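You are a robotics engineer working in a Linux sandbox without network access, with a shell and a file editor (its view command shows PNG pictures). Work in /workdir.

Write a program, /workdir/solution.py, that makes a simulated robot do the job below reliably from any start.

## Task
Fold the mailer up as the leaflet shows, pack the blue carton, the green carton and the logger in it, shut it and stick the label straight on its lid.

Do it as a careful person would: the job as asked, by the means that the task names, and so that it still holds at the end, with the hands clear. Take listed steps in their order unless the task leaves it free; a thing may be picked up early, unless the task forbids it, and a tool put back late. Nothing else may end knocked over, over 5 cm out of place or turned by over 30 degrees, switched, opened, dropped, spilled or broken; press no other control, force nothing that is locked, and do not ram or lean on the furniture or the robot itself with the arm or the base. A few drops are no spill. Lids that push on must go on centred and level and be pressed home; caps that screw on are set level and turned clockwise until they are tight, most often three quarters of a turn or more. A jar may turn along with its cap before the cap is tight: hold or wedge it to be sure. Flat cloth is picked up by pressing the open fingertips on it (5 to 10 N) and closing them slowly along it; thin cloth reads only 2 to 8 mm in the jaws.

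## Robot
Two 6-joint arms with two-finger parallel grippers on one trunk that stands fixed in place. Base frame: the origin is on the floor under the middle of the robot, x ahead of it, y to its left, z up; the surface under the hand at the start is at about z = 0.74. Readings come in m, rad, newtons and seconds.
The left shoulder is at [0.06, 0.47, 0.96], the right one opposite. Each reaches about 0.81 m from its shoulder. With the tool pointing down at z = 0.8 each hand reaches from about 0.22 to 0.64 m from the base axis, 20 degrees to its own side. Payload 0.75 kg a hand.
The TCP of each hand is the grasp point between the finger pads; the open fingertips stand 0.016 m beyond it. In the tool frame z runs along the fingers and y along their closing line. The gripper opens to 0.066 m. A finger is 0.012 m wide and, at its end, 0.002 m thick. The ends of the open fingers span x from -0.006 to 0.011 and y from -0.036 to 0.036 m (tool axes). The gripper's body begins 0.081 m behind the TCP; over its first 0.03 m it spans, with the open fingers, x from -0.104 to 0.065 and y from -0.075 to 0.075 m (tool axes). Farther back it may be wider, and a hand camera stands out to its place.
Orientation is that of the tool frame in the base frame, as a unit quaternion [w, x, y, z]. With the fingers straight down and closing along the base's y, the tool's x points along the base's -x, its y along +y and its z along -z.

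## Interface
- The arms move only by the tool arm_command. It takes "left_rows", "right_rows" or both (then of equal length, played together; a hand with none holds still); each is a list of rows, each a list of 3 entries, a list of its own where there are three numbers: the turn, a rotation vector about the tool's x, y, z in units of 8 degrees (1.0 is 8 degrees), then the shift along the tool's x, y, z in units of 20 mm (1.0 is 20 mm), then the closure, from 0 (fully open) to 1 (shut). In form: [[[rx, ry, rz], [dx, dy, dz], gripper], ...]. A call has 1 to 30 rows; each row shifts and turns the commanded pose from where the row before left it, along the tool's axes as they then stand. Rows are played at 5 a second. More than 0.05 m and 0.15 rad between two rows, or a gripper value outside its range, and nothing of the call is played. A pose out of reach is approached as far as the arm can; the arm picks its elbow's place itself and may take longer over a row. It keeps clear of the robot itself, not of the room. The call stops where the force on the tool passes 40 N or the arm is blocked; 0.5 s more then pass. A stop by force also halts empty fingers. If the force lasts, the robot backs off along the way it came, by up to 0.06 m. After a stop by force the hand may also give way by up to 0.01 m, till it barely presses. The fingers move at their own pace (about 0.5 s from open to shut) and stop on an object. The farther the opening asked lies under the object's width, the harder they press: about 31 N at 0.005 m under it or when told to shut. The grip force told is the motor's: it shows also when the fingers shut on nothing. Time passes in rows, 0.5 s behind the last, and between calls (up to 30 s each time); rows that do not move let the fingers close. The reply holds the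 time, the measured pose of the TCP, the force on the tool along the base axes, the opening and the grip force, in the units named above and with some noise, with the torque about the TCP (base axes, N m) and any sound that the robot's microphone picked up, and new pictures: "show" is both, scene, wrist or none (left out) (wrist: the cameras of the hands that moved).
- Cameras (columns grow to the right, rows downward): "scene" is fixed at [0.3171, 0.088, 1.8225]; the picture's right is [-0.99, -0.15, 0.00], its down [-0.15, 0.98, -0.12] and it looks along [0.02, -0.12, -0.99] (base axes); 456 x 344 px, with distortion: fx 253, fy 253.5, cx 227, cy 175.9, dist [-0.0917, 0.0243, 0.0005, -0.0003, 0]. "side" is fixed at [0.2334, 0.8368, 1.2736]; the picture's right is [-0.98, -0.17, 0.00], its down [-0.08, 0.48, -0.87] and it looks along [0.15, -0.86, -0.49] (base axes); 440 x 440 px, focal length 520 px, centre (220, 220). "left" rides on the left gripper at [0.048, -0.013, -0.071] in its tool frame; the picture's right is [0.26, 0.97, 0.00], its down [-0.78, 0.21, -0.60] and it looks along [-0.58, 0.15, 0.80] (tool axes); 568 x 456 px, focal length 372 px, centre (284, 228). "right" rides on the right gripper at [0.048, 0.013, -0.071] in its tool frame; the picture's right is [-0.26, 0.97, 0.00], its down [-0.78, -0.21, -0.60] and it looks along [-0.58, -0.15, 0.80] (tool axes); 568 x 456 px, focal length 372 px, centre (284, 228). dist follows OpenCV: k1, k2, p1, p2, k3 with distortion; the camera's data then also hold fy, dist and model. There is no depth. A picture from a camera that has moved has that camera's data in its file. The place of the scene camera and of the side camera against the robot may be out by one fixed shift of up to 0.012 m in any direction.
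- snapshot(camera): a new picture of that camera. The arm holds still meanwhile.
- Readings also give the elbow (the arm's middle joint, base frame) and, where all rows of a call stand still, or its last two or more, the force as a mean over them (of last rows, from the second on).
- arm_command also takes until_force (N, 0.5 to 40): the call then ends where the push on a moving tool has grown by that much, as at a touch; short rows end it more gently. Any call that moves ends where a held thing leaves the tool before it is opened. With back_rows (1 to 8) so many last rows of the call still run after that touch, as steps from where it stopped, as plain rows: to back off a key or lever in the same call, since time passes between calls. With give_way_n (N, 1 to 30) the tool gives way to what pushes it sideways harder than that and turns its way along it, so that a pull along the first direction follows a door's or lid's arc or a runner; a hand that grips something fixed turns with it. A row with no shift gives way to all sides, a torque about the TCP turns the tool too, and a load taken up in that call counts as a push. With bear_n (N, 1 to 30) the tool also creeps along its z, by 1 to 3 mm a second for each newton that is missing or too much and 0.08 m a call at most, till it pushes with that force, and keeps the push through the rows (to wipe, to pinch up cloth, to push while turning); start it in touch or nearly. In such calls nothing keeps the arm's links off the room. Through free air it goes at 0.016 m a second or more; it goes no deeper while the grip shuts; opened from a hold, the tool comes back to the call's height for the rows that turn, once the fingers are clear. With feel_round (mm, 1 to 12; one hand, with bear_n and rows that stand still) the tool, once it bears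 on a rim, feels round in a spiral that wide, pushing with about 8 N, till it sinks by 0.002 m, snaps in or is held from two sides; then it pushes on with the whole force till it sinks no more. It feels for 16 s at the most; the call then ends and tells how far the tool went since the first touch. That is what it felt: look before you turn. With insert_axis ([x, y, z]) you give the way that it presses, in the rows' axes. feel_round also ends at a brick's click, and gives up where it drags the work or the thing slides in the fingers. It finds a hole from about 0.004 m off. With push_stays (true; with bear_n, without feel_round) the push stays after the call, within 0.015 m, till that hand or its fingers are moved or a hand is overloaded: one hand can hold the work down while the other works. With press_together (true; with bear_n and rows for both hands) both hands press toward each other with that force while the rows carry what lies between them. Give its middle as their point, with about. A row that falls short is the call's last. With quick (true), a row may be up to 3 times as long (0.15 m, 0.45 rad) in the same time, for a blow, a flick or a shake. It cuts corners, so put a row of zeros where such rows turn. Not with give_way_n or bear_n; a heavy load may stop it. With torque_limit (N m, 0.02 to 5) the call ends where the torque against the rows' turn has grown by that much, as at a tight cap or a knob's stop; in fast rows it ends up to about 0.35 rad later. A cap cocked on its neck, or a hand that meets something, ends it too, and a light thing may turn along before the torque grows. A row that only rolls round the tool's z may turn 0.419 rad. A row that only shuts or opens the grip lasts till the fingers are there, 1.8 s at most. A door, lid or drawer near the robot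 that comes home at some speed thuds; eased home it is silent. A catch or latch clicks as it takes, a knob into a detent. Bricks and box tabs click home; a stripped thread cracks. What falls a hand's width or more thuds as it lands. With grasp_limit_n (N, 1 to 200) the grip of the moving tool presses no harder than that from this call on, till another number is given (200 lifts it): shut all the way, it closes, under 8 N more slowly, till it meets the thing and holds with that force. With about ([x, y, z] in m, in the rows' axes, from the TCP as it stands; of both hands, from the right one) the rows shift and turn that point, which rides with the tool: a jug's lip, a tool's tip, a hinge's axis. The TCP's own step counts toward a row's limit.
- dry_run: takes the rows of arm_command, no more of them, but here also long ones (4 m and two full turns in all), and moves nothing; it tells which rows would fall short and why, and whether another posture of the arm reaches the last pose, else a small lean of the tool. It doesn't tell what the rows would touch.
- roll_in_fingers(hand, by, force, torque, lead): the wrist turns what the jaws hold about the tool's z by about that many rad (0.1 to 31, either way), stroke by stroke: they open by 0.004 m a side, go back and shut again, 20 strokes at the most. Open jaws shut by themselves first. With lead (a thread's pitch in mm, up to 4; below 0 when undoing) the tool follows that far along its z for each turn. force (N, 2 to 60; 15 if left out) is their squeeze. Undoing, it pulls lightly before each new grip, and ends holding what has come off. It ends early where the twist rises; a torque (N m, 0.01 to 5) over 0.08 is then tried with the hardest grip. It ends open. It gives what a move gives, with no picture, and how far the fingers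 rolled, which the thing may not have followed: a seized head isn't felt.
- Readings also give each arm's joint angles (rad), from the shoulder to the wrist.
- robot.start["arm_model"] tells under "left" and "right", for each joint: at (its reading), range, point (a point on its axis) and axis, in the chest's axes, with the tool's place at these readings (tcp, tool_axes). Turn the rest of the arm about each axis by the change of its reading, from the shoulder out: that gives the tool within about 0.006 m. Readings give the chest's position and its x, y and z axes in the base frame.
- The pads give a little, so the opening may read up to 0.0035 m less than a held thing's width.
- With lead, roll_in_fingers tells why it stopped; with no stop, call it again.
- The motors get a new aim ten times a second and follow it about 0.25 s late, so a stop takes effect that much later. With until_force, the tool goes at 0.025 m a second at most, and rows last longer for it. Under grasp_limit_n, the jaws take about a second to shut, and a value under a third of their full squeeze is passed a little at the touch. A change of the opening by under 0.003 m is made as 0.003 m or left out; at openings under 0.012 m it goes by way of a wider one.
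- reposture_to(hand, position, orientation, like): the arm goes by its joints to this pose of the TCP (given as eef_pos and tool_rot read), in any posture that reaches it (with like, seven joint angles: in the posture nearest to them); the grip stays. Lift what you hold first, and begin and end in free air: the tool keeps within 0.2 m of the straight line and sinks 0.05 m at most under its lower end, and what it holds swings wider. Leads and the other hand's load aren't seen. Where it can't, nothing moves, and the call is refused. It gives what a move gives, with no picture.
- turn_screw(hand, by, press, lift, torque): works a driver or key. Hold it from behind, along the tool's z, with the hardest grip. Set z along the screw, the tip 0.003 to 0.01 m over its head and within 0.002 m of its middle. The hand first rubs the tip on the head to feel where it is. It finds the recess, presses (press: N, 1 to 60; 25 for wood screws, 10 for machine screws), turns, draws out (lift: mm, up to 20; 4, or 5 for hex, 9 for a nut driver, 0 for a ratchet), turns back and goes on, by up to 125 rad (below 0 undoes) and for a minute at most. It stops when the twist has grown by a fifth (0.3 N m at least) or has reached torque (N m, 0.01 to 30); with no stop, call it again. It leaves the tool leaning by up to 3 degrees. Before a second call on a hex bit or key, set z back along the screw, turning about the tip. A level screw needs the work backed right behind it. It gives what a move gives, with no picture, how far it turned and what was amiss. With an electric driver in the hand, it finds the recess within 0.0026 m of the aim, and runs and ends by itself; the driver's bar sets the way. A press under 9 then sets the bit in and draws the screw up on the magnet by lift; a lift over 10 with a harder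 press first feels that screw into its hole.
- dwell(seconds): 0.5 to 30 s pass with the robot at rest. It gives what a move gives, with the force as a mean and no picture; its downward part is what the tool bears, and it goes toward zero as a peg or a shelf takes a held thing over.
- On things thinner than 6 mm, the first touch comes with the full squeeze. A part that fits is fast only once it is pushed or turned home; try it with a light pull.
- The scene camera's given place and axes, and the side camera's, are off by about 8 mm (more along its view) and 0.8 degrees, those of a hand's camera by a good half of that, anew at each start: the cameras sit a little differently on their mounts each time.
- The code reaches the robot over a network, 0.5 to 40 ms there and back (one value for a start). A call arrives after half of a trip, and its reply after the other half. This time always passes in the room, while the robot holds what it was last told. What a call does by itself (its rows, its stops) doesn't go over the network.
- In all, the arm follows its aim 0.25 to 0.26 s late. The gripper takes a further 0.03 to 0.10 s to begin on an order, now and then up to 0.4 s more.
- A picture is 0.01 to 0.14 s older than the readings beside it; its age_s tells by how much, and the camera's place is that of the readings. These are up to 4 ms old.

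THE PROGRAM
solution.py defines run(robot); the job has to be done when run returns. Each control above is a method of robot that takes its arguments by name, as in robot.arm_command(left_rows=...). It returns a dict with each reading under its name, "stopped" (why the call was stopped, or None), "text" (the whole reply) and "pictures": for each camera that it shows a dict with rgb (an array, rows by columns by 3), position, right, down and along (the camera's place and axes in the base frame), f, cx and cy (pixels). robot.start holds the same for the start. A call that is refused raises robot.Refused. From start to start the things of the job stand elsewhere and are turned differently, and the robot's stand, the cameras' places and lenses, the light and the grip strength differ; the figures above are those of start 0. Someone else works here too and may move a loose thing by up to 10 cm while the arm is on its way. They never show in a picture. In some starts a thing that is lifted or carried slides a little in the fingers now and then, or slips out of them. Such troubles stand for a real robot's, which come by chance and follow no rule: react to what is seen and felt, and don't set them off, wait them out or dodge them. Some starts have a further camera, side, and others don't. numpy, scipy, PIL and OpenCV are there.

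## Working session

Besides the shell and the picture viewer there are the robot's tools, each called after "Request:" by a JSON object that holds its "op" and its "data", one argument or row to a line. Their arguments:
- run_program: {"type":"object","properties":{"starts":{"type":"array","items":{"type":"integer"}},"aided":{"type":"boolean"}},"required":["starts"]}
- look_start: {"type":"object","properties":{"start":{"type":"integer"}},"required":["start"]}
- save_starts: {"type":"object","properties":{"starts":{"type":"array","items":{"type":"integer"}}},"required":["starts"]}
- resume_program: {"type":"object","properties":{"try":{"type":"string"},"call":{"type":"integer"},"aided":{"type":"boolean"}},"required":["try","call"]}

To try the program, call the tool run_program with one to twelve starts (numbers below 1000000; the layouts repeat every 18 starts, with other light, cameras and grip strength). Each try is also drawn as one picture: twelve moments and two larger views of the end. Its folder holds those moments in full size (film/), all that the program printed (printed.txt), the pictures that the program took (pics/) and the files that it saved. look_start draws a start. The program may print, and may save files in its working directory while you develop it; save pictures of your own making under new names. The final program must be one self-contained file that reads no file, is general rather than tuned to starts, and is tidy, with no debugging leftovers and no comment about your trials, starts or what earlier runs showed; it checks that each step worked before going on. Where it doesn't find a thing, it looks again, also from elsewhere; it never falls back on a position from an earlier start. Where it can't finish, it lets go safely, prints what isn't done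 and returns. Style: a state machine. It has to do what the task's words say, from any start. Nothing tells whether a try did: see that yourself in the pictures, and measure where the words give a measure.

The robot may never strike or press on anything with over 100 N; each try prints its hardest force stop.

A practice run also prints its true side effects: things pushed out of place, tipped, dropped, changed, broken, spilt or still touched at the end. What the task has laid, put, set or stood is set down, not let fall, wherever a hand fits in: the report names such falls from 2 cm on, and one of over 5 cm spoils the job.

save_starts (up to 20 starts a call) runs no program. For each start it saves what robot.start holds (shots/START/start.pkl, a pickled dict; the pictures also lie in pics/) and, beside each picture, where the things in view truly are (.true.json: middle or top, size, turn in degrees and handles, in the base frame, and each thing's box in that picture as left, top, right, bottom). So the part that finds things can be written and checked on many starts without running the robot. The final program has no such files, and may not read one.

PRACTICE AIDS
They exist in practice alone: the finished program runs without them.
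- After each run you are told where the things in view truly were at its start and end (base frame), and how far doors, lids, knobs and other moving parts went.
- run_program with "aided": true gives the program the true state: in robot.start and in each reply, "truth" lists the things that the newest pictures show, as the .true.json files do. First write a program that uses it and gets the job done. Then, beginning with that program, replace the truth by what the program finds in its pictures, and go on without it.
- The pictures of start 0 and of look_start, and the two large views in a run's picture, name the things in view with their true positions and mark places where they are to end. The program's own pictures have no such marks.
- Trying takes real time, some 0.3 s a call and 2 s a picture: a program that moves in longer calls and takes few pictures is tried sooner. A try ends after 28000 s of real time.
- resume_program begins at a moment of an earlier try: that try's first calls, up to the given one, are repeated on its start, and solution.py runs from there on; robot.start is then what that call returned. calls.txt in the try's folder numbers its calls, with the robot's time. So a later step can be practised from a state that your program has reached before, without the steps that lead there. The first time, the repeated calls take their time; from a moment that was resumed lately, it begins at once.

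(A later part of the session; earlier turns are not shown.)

Request:
{"op": "run_program", "data": {
  "starts": [37,39,41,44,45,48],
  "aided": true
}}

```text
start 37: the program ran to its end; ended at 78 s after 39 calls; force stops 0; side effects: none; picture: runs/073_start37/film.png
truly, at the start (base frame, m): mailer middle [0.327, 0.029, 0.741], turned -128.0 degrees; blue carton middle [0.304, 0.342, 0.763], turned 98.0 degrees; mailer inside top [0.33, 0.026, 0.743], turned -128.0 degrees; green carton middle [0.378, 0.353, 0.758], turned 98.0 degrees; logger middle [0.449, 0.364, 0.757], turned 98.0 degrees; label middle [0.306, -0.38, 0.815], turned -72.0 degrees; sample board middle [0.378, 0.353, 0.744], turned 98.0 degrees; mailer left inner wall middle [0.442, 0.173, 0.741], turned to 0.0 degrees (shut 90.0, open 0.0); mailer left wall top middle [0.423, 0.15, 0.741], turned to 0.0 degrees (shut 90.0, open 0.0); mailer left front ear middle [0.336, 0.169, 0.741], turned to -0.0 degrees (shut 90.0, open 0.0); mailer left outer wall middle [0.403, 0.125, 0.741], turned to -0.0 degrees (shut 90.0, open 0.0); mailer right outer wall middle [0.25, -0.068, 0.741], turned to -0.0 degrees (shut 90.0, open 0.0); mailer right front ear middle [0.192, -0.012, 0.741], turned to -0.0 degrees (shut 90.0, open 0.0); mailer front wall middle [0.263, 0.079, 0.741], turned to 0.0 degrees (shut 90.0, open 0.0); mailer right wall top middle [0.231, -0.092, 0.741], turned to 0.0 degrees (shut 90.0, open 0.0); mailer right back ear middle [0.317, -0.112, 0.741], turned to 0.0 degrees (shut 90.0, open 0.0)
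truly, at the end (base frame, m): mailer middle [0.327, 0.029, 0.741], turned -128.0 degrees; blue carton middle [0.304, 0.342, 0.763], turned 98.0 degrees; mailer inside top [0.33, 0.026, 0.743], turned -128.0 degrees; green carton middle [0.378, 0.353, 0.758], turned 98.0 degrees; logger middle [0.449, 0.364, 0.757], turned 98.0 degrees; label middle [0.306, -0.38, 0.815], turned -72.0 degrees; mailer right inner wall middle [0.212, -0.116, 0.741], turned to 0.0 degrees (shut 90.0, open 0.0); mailer right wall top middle [0.231, -0.092, 0.741], turned to 0.0 degrees (shut 90.0, open 0.0); mailer left front ear middle [0.336, 0.169, 0.741], turned to -0.0 degrees (shut 90.0, open 0.0); mailer right outer wall middle [0.25, -0.068, 0.741], turned to -0.0 degrees (shut 90.0, open 0.0); mailer right back ear middle [0.317, -0.112, 0.741], turned to 0.0 degrees (shut 90.0, open 0.0); mailer left outer wall middle [0.403, 0.125, 0.741], turned to -0.0 degrees (shut 90.0, open 0.0); mailer front wall middle [0.263, 0.079, 0.741], turned to 0.0 degrees (shut 90.0, open 0.0); mailer left wall top middle [0.423, 0.15, 0.741], turned to 0.0 degrees (shut 90.0, open 0.0); mailer right front ear middle [0.192, -0.012, 0.741], turned to -0.0 degrees (shut 90.0, open 0.0); mailer left inner wall middle [0.442, 0.173, 0.741], turned to 0.0 degrees (shut 90.0, open 0.0)
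truly, parts that move: mailer left inner wall turns from 90 (shut) to 0 (open) degrees: 0 at the start, 0 to 0 on the way, 0 at the end; mailer left wall top turns from 90 (shut) to 0 (open) degrees: 0 at the start, 0 to 0 on the way, 0 at the end; mailer left front ear turns from 90 (shut) to 0 (open) degrees: -0 at the start, -0 to -0 on the way, -0 at the end; mailer left outer wall turns from 90 (shut) to 0 (open) degrees: -0 at the start, -0 to -0 on the way, -0 at the end; mailer right outer wall turns from 90 (shut) to 0 (open) degrees: -0 at the start, -0 to -0 on the way, -0 at the end; mailer right front ear turns from 90 (shut) to 0 (open) degrees: -0 at the start, -0 to -0 on the way, -0 at the end; mailer front wall turns from 90 (shut) to 0 (open) degrees: 0 at the start, 0 to 0 on the way, 0 at the end; mailer right wall top turns from 90 (shut) to 0 (open) degrees: 0 at the start, 0 to 0 on the way, 0 at the end
0 survey the table
  gauge [ 1.5 -0.4  0. ] [ 0.   0.  -0.6]
  spot blue carton [-3.3  1.3 -0.1] 0.0 
  spot green carton [-2.2 -1.  -4.9] 0.5 
  spot logger [-1.6 -1.7 -3.4] 0.9 
  spot label [0.9 1.8 1.4] 0.0 
  [39]  | [328.1  28.4 -38.6] [-0.4 -0.2 -0.6] 
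undone [] calls 39 real 68 s

start 39: the program ran to its end; ended at 74 s after 39 calls; force stops 0; side effects: none; picture: runs/073_start39/film.png
truly, at the start (base frame, m): mailer middle [0.365, -0.015, 0.741], turned -117.0 degrees; blue carton middle [0.33, 0.344, 0.763], turned 72.0 degrees; mailer inside top [0.368, -0.016, 0.743], turned -117.0 degrees; green carton middle [0.401, 0.32, 0.758], turned 72.0 degrees; logger middle [0.469, 0.298, 0.757], turned 72.0 degrees; label middle [0.451, -0.387, 0.815], turned -75.0 degrees; mailer front wall middle [0.292, 0.022, 0.741], turned to 0.0 degrees (shut 90.0, open 0.0); sample board middle [0.401, 0.32, 0.744], turned 72.0 degrees; mailer back wall middle [0.438, -0.051, 0.741], turned to -0.0 degrees (shut 90.0, open 0.0); mailer right outer wall middle [0.31, -0.125, 0.741], turned to -0.0 degrees (shut 90.0, open 0.0); mailer right front ear middle [0.241, -0.083, 0.741], turned to -0.0 degrees (shut 90.0, open 0.0); mailer left inner wall middle [0.447, 0.151, 0.741], turned to 0.0 degrees (shut 90.0, open 0.0); mailer right back ear middle [0.385, -0.154, 0.741], turned to 0.0 degrees (shut 90.0, open 0.0); mailer right wall top middle [0.296, -0.153, 0.741], turned to 0.0 degrees (shut 90.0, open 0.0); mailer left wall top middle [0.434, 0.124, 0.741], turned to 0.0 degrees (shut 90.0, open 0.0); mailer left front ear middle [0.345, 0.125, 0.741], turned to -0.0 degrees (shut 90.0, open 0.0)
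truly, at the end (base frame, m): mailer middle [0.365, -0.015, 0.741], turned -117.0 degrees; blue carton middle [0.33, 0.344, 0.763], turned 72.0 degrees; mailer inside top [0.368, -0.016, 0.743], turned -117.0 degrees; green carton middle [0.401, 0.32, 0.758], turned 72.0 degrees; logger middle [0.469, 0.298, 0.757], turned 72.0 degrees; label middle [0.451, -0.387, 0.815], turned -75.0 degrees; mailer right inner wall middle [0.282, -0.18, 0.741], turned to 0.0 degrees (shut 90.0, open 0.0); mailer right wall top middle [0.296, -0.153, 0.741], turned to 0.0 degrees (shut 90.0, open 0.0); mailer left front ear middle [0.345, 0.125, 0.741], turned to -0.0 degrees (shut 90.0, open 0.0); mailer right outer wall middle [0.31, -0.125, 0.741], turned to -0.0 degrees (shut 90.0, open 0.0); mailer right back ear middle [0.385, -0.154, 0.741], turned to 0.0 degrees (shut 90.0, open 0.0); mailer left wall top middle [0.434, 0.124, 0.741], turned to 0.0 degrees (shut 90.0, open 0.0); mailer left outer wall middle [0.42, 0.096, 0.741], turned to -0.0 degrees (shut 90.0, open 0.0); mailer right front ear middle [0.241, -0.083, 0.741], turned to -0.0 degrees (shut 90.0, open 0.0); mailer left inner wall middle [0.447, 0.151, 0.741], turned to 0.0 degrees (shut 90.0, open 0.0); mailer front wall middle [0.292, 0.022, 0.741], turned to 0.0 degrees (shut 90.0, open 0.0)
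truly, parts that move: mailer front wall turns from 90 (shut) to 0 (open) degrees: 0 at the start, 0 to 0 on the way, 0 at the end; mailer back wall turns from 90 (shut) to 0 (open) degrees: -0 at the start, -0 to -0 on the way, -0 at the end; mailer right outer wall turns from 90 (shut) to 0 (open) degrees: -0 at the start, -0 to -0 on the way, -0 at the end; mailer right front ear turns from 90 (shut) to 0 (open) degrees: -0 at the start, -0 to -0 on the way, -0 at the end; mailer left inner wall turns from 90 (shut) to 0 (open) degrees: 0 at the start, 0 to 0 on the way, 0 at the end; mailer right back ear turns from 90 (shut) to 0 (open) degrees: 0 at the start, 0 to 0 on the way, 0 at the end; mailer right wall top turns from 90 (shut) to 0 (open) degrees: 0 at the start, 0 to 0 on the way, 0 at the end; mailer left wall top turns from 90 (shut) to 0 (open) degrees: 0 at the start, 0 to 0 on the way, 0 at the end
0 survey the table
  gauge [ 0.6 -0.1  0. ] [0.  0.  0.3]
  spot blue carton [-4.  -2.6 -5.2] -1.1 
  spot green carton [-2.8 -5.1  0.5] -0.5 
  spot logger [-0.3  5.9  9.3] -0.5 SIDE
  spot label [-1.3  0.1  0.9] 0.3 
  [39]  | [365.5 -15.  -26.7] [-0.1  0.2  0.3] 
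undone [] calls 39 real 67 s

start 41: the program ran to its end; ended at 73 s after 39 calls; force stops 0; side effects: none; picture: runs/073_start41/film.png
truly, at the start (base frame, m): mailer middle [0.283, 0.015, 0.741], turned -90.0 degrees; blue carton middle [0.377, 0.322, 0.763], turned -94.0 degrees; mailer inside top [0.287, 0.015, 0.743], turned -90.0 degrees; green carton middle [0.303, 0.328, 0.758], turned -94.0 degrees; logger middle [0.231, 0.334, 0.757], turned -94.0 degrees; label middle [0.35, -0.379, 0.815], turned -61.0 degrees; sample board middle [0.303, 0.328, 0.744], turned -94.0 degrees; mailer back wall middle [0.364, 0.015, 0.741], turned to -0.0 degrees (shut 90.0, open 0.0); mailer right outer wall middle [0.283, -0.109, 0.741], turned to -0.0 degrees (shut 90.0, open 0.0); mailer front wall middle [0.201, 0.014, 0.741], turned to 0.0 degrees (shut 90.0, open 0.0); mailer right back ear middle [0.363, -0.101, 0.741], turned to 0.0 degrees (shut 90.0, open 0.0); mailer right front ear middle [0.203, -0.102, 0.741], turned to -0.0 degrees (shut 90.0, open 0.0); mailer right wall top middle [0.283, -0.14, 0.741], turned to 0.0 degrees (shut 90.0, open 0.0); mailer left inner wall middle [0.282, 0.199, 0.741], turned to 0.0 degrees (shut 90.0, open 0.0); mailer left outer wall middle [0.282, 0.138, 0.741], turned to -0.0 degrees (shut 90.0, open 0.0); mailer right inner wall middle [0.284, -0.17, 0.741], turned to 0.0 degrees (shut 90.0, open 0.0)
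truly, at the end (base frame, m): mailer middle [0.283, 0.015, 0.741], turned -90.0 degrees; blue carton middle [0.377, 0.322, 0.763], turned -94.0 degrees; mailer inside top [0.287, 0.015, 0.743], turned -90.0 degrees; green carton middle [0.303, 0.328, 0.758], turned -94.0 degrees; logger middle [0.231, 0.334, 0.757], turned -94.0 degrees; label middle [0.35, -0.379, 0.815], turned -61.0 degrees; mailer right inner wall middle [0.284, -0.17, 0.741], turned to 0.0 degrees (shut 90.0, open 0.0); mailer left inner wall middle [0.282, 0.199, 0.741], turned to 0.0 degrees (shut 90.0, open 0.0); mailer left wall top middle [0.282, 0.169, 0.741], turned to 0.0 degrees (shut 90.0, open 0.0); mailer right wall top middle [0.283, -0.14, 0.741], turned to 0.0 degrees (shut 90.0, open 0.0); mailer right front ear middle [0.203, -0.102, 0.741], turned to -0.0 degrees (shut 90.0, open 0.0); mailer left front ear middle [0.202, 0.13, 0.741], turned to -0.0 degrees (shut 90.0, open 0.0); mailer left outer wall middle [0.282, 0.138, 0.741], turned to -0.0 degrees (shut 90.0, open 0.0); mailer right outer wall middle [0.283, -0.109, 0.741], turned to -0.0 degrees (shut 90.0, open 0.0); sample board middle [0.303, 0.328, 0.744], turned -94.0 degrees; mailer left back ear middle [0.362, 0.131, 0.741], turned to 0.0 degrees (shut 90.0, open 0.0)
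truly, parts that move: mailer back wall turns from 90 (shut) to 0 (open) degrees: -0 at the start, -0 to -0 on the way, -0 at the end; mailer right outer wall turns from 90 (shut) to 0 (open) degrees: -0 at the start, -0 to -0 on the way, -0 at the end; mailer front wall turns from 90 (shut) to 0 (open) degrees: 0 at the start, 0 to 0 on the way, 0 at the end; mailer right back ear turns from 90 (shut) to 0 (open) degrees: 0 at the start, 0 to 0 on the way, 0 at the end; mailer right front ear turns from 90 (shut) to 0 (open) degrees: -0 at the start, -0 to -0 on the way, -0 at the end; mailer right wall top turns from 90 (shut) to 0 (open) degrees: 0 at the start, 0 to 0 on the way, 0 at the end; mailer left inner wall turns from 90 (shut) to 0 (open) degrees: 0 at the start, 0 to 0 on the way, 0 at the end; mailer left outer wall turns from 90 (shut) to 0 (open) degrees: -0 at the start, -0 to -0 on the way, -0 at the end
0 survey the table
  gauge [-0.4  1.4  0. ] [0.  0.  0.2]
  spot blue carton [ 1.6  1.7 -0.8] -0.5 
  spot green carton [ 1.7 -0.2 -0.5] -0.5 
  spot logger [ 1.8 -0.2 -1.7] -0.5 
  spot label [-0.4  1.2  1.5] -0.2 
  [39]  | [282.4  16.7   0.2] [-0.2  0.3  0.2] 
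undone [] calls 39 real 66 s

start 44: the program ran to its end; ended at 75 s after 39 calls; force stops 0; side effects: none; picture: runs/073_start44/film.png
truly, at the start (base frame, m): mailer middle [0.273, 0.053, 0.741], turned -121.0 degrees; blue carton middle [0.412, 0.4, 0.763], turned -69.0 degrees; mailer inside top [0.277, 0.051, 0.743], turned -121.0 degrees; green carton middle [0.342, 0.373, 0.758], turned -69.0 degrees; logger middle [0.275, 0.347, 0.757], turned -69.0 degrees; label middle [0.293, -0.31, 0.815], turned -89.0 degrees; mailer back wall middle [0.343, 0.01, 0.741], turned to -0.0 degrees (shut 90.0, open 0.0); mailer front wall middle [0.204, 0.095, 0.741], turned to 0.0 degrees (shut 90.0, open 0.0); mailer right outer wall middle [0.209, -0.053, 0.741], turned to -0.0 degrees (shut 90.0, open 0.0); mailer left outer wall middle [0.337, 0.158, 0.741], turned to -0.0 degrees (shut 90.0, open 0.0); mailer right back ear middle [0.282, -0.088, 0.741], turned to 0.0 degrees (shut 90.0, open 0.0); mailer left back ear middle [0.402, 0.11, 0.741], turned to 0.0 degrees (shut 90.0, open 0.0); mailer left front ear middle [0.265, 0.193, 0.741], turned to -0.0 degrees (shut 90.0, open 0.0); mailer right wall top middle [0.193, -0.079, 0.741], turned to 0.0 degrees (shut 90.0, open 0.0); mailer lid middle [0.412, -0.031, 0.741], turned to -0.0 degrees (shut 90.0, open 0.0); mailer left wall top middle [0.353, 0.185, 0.741], turned to 0.0 degrees (shut 90.0, open 0.0)
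truly, at the end (base frame, m): mailer middle [0.273, 0.053, 0.741], turned -121.0 degrees; blue carton middle [0.412, 0.4, 0.763], turned -69.0 degrees; mailer inside top [0.277, 0.051, 0.743], turned -121.0 degrees; green carton middle [0.342, 0.373, 0.758], turned -69.0 degrees; logger middle [0.275, 0.347, 0.757], turned -69.0 degrees; label middle [0.293, -0.31, 0.815], turned -89.0 degrees; mailer right inner wall middle [0.178, -0.105, 0.741], turned to 0.0 degrees (shut 90.0, open 0.0); mailer left front ear middle [0.265, 0.193, 0.741], turned to -0.0 degrees (shut 90.0, open 0.0); mailer right wall top middle [0.193, -0.079, 0.741], turned to 0.0 degrees (shut 90.0, open 0.0); mailer right outer wall middle [0.209, -0.053, 0.741], turned to -0.0 degrees (shut 90.0, open 0.0); mailer left outer wall middle [0.337, 0.158, 0.741], turned to -0.0 degrees (shut 90.0, open 0.0); mailer left wall top middle [0.353, 0.185, 0.741], turned to 0.0 degrees (shut 90.0, open 0.0); mailer right back ear middle [0.282, -0.088, 0.741], turned to 0.0 degrees (shut 90.0, open 0.0); mailer left inner wall middle [0.369, 0.21, 0.741], turned to 0.0 degrees (shut 90.0, open 0.0); mailer front wall middle [0.204, 0.095, 0.741], turned to 0.0 degrees (shut 90.0, open 0.0); sample board middle [0.342, 0.373, 0.744], turned -69.0 degrees
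truly, parts that move: mailer back wall turns from 90 (shut) to 0 (open) degrees: -0 at the start, -0 to -0 on the way, -0 at the end; mailer front wall turns from 90 (shut) to 0 (open) degrees: 0 at the start, 0 to 0 on the way, 0 at the end; mailer right outer wall turns from 90 (shut) to 0 (open) degrees: -0 at the start, -0 to -0 on the way, -0 at the end; mailer left outer wall turns from 90 (shut) to 0 (open) degrees: -0 at the start, -0 to -0 on the way, -0 at the end; mailer right back ear turns from 90 (shut) to 0 (open) degrees: 0 at the start, 0 to 0 on the way, 0 at the end; mailer left back ear turns from 90 (shut) to 0 (open) degrees: 0 at the start, 0 to 0 on the way, 0 at the end; mailer left front ear turns from 90 (shut) to 0 (open) degrees: -0 at the start, -0 to -0 on the way, -0 at the end; mailer right wall top turns from 90 (shut) to 0 (open) degrees: 0 at the start, 0 to 0 on the way, 0 at the end
0 survey the table
  gauge [ 1.7 -2.7  0. ] [ 0.   0.  -0.3]
  spot blue carton [ 0.4 -1.5 -1.4] 0.1 
  spot green carton [ 0.1 -2.4 -0.9] -0.1 
  spot logger [-1.5 -3.  -2. ] -0.2 
  spot label [-1.5  1.   0.4] -0.3 
  [39]  | [275.4  50.1 -31.2] [ 0.6 -0.2 -0.2] 
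undone [] calls 39 real 66 s

start 45: the program ran to its end; ended at 80 s after 43 calls; force stops 0; side effects: none; picture: runs/073_start45/film.png
truly, at the start (base frame, m): mailer middle [0.372, 0.025, 0.741], turned -102.0 degrees; blue carton middle [0.514, 0.404, 0.763], turned -105.0 degrees; mailer inside top [0.376, 0.024, 0.743], turned -102.0 degrees; green carton middle [0.442, 0.423, 0.758], turned -105.0 degrees; logger middle [0.372, 0.442, 0.757], turned -105.0 degrees; label middle [0.361, -0.253, 0.815], turned -118.0 degrees; sample board middle [0.442, 0.423, 0.744], turned -105.0 degrees; mailer front wall middle [0.293, 0.042, 0.741], turned to 0.0 degrees (shut 90.0, open 0.0); mailer left inner wall middle [0.411, 0.206, 0.741], turned to 0.0 degrees (shut 90.0, open 0.0); mailer right front ear middle [0.27, -0.072, 0.741], turned to -0.0 degrees (shut 90.0, open 0.0); mailer right outer wall middle [0.347, -0.096, 0.741], turned to -0.0 degrees (shut 90.0, open 0.0); mailer left wall top middle [0.405, 0.176, 0.741], turned to 0.0 degrees (shut 90.0, open 0.0); mailer right wall top middle [0.34, -0.126, 0.741], turned to 0.0 degrees (shut 90.0, open 0.0); mailer right inner wall middle [0.334, -0.155, 0.741], turned to 0.0 degrees (shut 90.0, open 0.0); mailer back wall middle [0.452, 0.008, 0.741], turned to -0.0 degrees (shut 90.0, open 0.0); mailer left front ear middle [0.318, 0.155, 0.741], turned to -0.0 degrees (shut 90.0, open 0.0)
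truly, at the end (base frame, m): mailer middle [0.372, 0.025, 0.741], turned -102.0 degrees; blue carton middle [0.514, 0.404, 0.763], turned -105.0 degrees; mailer inside top [0.376, 0.024, 0.743], turned -102.0 degrees; green carton middle [0.442, 0.423, 0.758], turned -105.0 degrees; logger middle [0.372, 0.442, 0.757], turned -105.0 degrees; label middle [0.361, -0.253, 0.815], turned -118.0 degrees; mailer right inner wall middle [0.334, -0.155, 0.741], turned to 0.0 degrees (shut 90.0, open 0.0); mailer right wall top middle [0.34, -0.126, 0.741], turned to 0.0 degrees (shut 90.0, open 0.0); label feeder middle [0.395, -0.271, 0.777], turned -118.0 degrees; mailer right outer wall middle [0.347, -0.096, 0.741], turned to -0.0 degrees (shut 90.0, open 0.0); mailer left front ear middle [0.318, 0.155, 0.741], turned to -0.0 degrees (shut 90.0, open 0.0); mailer right front ear middle [0.27, -0.072, 0.741], turned to -0.0 degrees (shut 90.0, open 0.0); mailer left inner wall middle [0.411, 0.206, 0.741], turned to 0.0 degrees (shut 90.0, open 0.0); mailer left wall top middle [0.405, 0.176, 0.741], turned to 0.0 degrees (shut 90.0, open 0.0); mailer left outer wall middle [0.398, 0.146, 0.741], turned to -0.0 degrees (shut 90.0, open 0.0); mailer right back ear middle [0.427, -0.105, 0.741], turned to 0.0 degrees (shut 90.0, open 0.0)
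truly, parts that move: mailer front wall turns from 90 (shut) to 0 (open) degrees: 0 at the start, 0 to 0 on the way, 0 at the end; mailer left inner wall turns from 90 (shut) to 0 (open) degrees: 0 at the start, 0 to 0 on the way, 0 at the end; mailer right front ear turns from 90 (shut) to 0 (open) degrees: -0 at the start, -0 to -0 on the way, -0 at the end; mailer right outer wall turns from 90 (shut) to 0 (open) degrees: -0 at the start, -0 to -0 on the way, -0 at the end; mailer left wall top turns from 90 (shut) to 0 (open) degrees: 0 at the start, 0 to 0 on the way, 0 at the end; mailer right wall top turns from 90 (shut) to 0 (open) degrees: 0 at the start, 0 to 0 on the way, 0 at the end; mailer right inner wall turns from 90 (shut) to 0 (open) degrees: 0 at the start, 0 to 0 on the way, 0 at the end; mailer back wall turns from 90 (shut) to 0 (open) degrees: -0 at the start, -0 to -0 on the way, -0 at the end
  NOT SEEN blue carton
  NOT SEEN blue carton
  spot blue carton [2.2 2.6 3.6] 1.1 SIDE
  spot green carton [ 1.1 -3.7 13.1] 0.5 SIDE
  spot logger [ 1.5  0.1 -0.5] 0.2 
  spot label [-1.7  0.6  0.3] -179.3 
  [43]  | [372.3  25.6 -12.1] [-0.   0.1 -0.1] 
undone [] calls 43 real 69 s

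start 48: the program ran to its end; ended at 82 s after 41 calls; force stops 0; side effects: none; picture: runs/073_start48/film.png
truly, at the start (base frame, m): mailer middle [0.333, 0.111, 0.741], turned -89.0 degrees; blue carton middle [0.468, 0.421, 0.763], turned -97.0 degrees; mailer inside top [0.337, 0.111, 0.743], turned -89.0 degrees; green carton middle [0.394, 0.43, 0.758], turned -97.0 degrees; logger middle [0.322, 0.439, 0.757], turned -97.0 degrees; label middle [0.388, -0.255, 0.815], turned -101.0 degrees; mailer right front ear middle [0.255, -0.006, 0.741], turned to -0.0 degrees (shut 90.0, open 0.0); mailer front wall middle [0.252, 0.11, 0.741], turned to -0.0 degrees (shut 90.0, open 0.0); mailer right outer wall middle [0.335, -0.012, 0.741], turned to -0.0 degrees (shut 90.0, open 0.0); mailer right wall top middle [0.336, -0.043, 0.741], turned to 0.0 degrees (shut 90.0, open 0.0); mailer right inner wall middle [0.336, -0.073, 0.741], turned to 0.0 degrees (shut 90.0, open 0.0); mailer right back ear middle [0.415, -0.003, 0.741], turned to 0.0 degrees (shut 90.0, open 0.0); mailer back wall middle [0.415, 0.113, 0.741], turned to -0.0 degrees (shut 90.0, open 0.0); mailer left front ear middle [0.251, 0.226, 0.741], turned to -0.0 degrees (shut 90.0, open 0.0); sample board middle [0.394, 0.43, 0.744], turned -97.0 degrees; mailer left outer wall middle [0.331, 0.235, 0.741], turned to -0.0 degrees (shut 90.0, open 0.0)
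truly, at the end (base frame, m): mailer middle [0.333, 0.111, 0.741], turned -89.0 degrees; blue carton middle [0.468, 0.421, 0.763], turned -97.0 degrees; mailer inside top [0.337, 0.111, 0.743], turned -89.0 degrees; green carton middle [0.394, 0.43, 0.758], turned -97.0 degrees; logger middle [0.322, 0.439, 0.757], turned -97.0 degrees; label middle [0.388, -0.255, 0.815], turned -101.0 degrees; mailer left inner wall middle [0.33, 0.296, 0.741], turned to 0.0 degrees (shut 90.0, open 0.0); mailer right inner wall middle [0.336, -0.073, 0.741], turned to 0.0 degrees (shut 90.0, open 0.0); mailer left wall top middle [0.331, 0.266, 0.741], turned to 0.0 degrees (shut 90.0, open 0.0); mailer right wall top middle [0.336, -0.043, 0.741], turned to 0.0 degrees (shut 90.0, open 0.0); mailer right front ear middle [0.255, -0.006, 0.741], turned to -0.0 degrees (shut 90.0, open 0.0); mailer left front ear middle [0.251, 0.226, 0.741], turned to -0.0 degrees (shut 90.0, open 0.0); mailer right outer wall middle [0.335, -0.012, 0.741], turned to -0.0 degrees (shut 90.0, open 0.0); mailer left outer wall middle [0.331, 0.235, 0.741], turned to -0.0 degrees (shut 90.0, open 0.0); mailer right back ear middle [0.415, -0.003, 0.741], turned to 0.0 degrees (shut 90.0, open 0.0); mailer left back ear middle [0.411, 0.229, 0.741], turned to 0.0 degrees (shut 90.0, open 0.0)
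truly, parts that move: mailer right front ear turns from 90 (shut) to 0 (open) degrees: -0 at the start, -0 to -0 on the way, -0 at the end; mailer front wall turns from 90 (shut) to 0 (open) degrees: -0 at the start, -0 to -0 on the way, -0 at the end; mailer right outer wall turns from 90 (shut) to 0 (open) degrees: -0 at the start, -0 to -0 on the way, -0 at the end; mailer right wall top turns from 90 (shut) to 0 (open) degrees: 0 at the start, 0 to 0 on the way, 0 at the end; mailer right inner wall turns from 90 (shut) to 0 (open) degrees: 0 at the start, 0 to 0 on the way, 0 at the end; mailer right back ear turns from 90 (shut) to 0 (open) degrees: 0 at the start, 0 to 0 on the way, 0 at the end; mailer back wall turns from 90 (shut) to 0 (open) degrees: -0 at the start, -0 to -0 on the way, -0 at the end; mailer left front ear turns from 90 (shut) to 0 (open) degrees: -0 at the start, -0 to -0 on the way, -0 at the end
  gauge [ 0.2 -0.4  0. ] [0.  0.  0.3]
  spot blue carton [ 1.1 -3.9  1.9] 0.4 
  spot green carton [ 1.2 -2.4  1.4] 0.2 
  NOT SEEN logger
  spot logger [ 3.8  0.9 -3.7] 1.5 
  spot label [-0.2 -0.7  1.2] 0.5 
  [41]  | [333.4 111.    1.3] [0.2 0.4 0.3] 
undone [] calls 41 real 72 s
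```

```bash
cd /workdir; wc -l dev/p*.py dev/devjob2.py; cat b.sh
```

```text
   177 dev/p1_base.py
   124 dev/p1_old.py
   141 dev/p1_v2.py
   258 dev/p2_arm.py
   189 dev/p2_old.py
   256 dev/p3_old.py
   448 dev/p3_see.py
   272 dev/p3_v1.py
   275 dev/p3_v2.py
   111 dev/p4_plan.py
   106 dev/p4_v2.py
   102 dev/p4_v3.py
   486 dev/p5_job.py
   453 dev/p5_v1.py
   458 dev/p5_v2.py
   472 dev/p5_v3.py
   404 dev/p6_run.py
   245 dev/p6_v1.py
   271 dev/p6_v2.py
   267 dev/p6_v3.py
     5 dev/p7_main.py
   130 dev/devjob2.py
  5650 total
#!/bin/sh
# b.sh [run-prefix call] ['extra python'] : dev build, optionally with a checkpoint
cd /workdir/dev; cat p1_base.py p2_arm.py p3_see.py p4_plan.py p5_job.py p6_run.py devjob2.py > ../solution.py; cd ..
if [ $# -ge 2 ]; then ./ck.sh runs/$(ls runs | grep "^$1") $2; shift 2; fi
[ -n "$1" ] && printf '%s\n' "$1" >> solution.py
python3 -m py_compile solution.py
```

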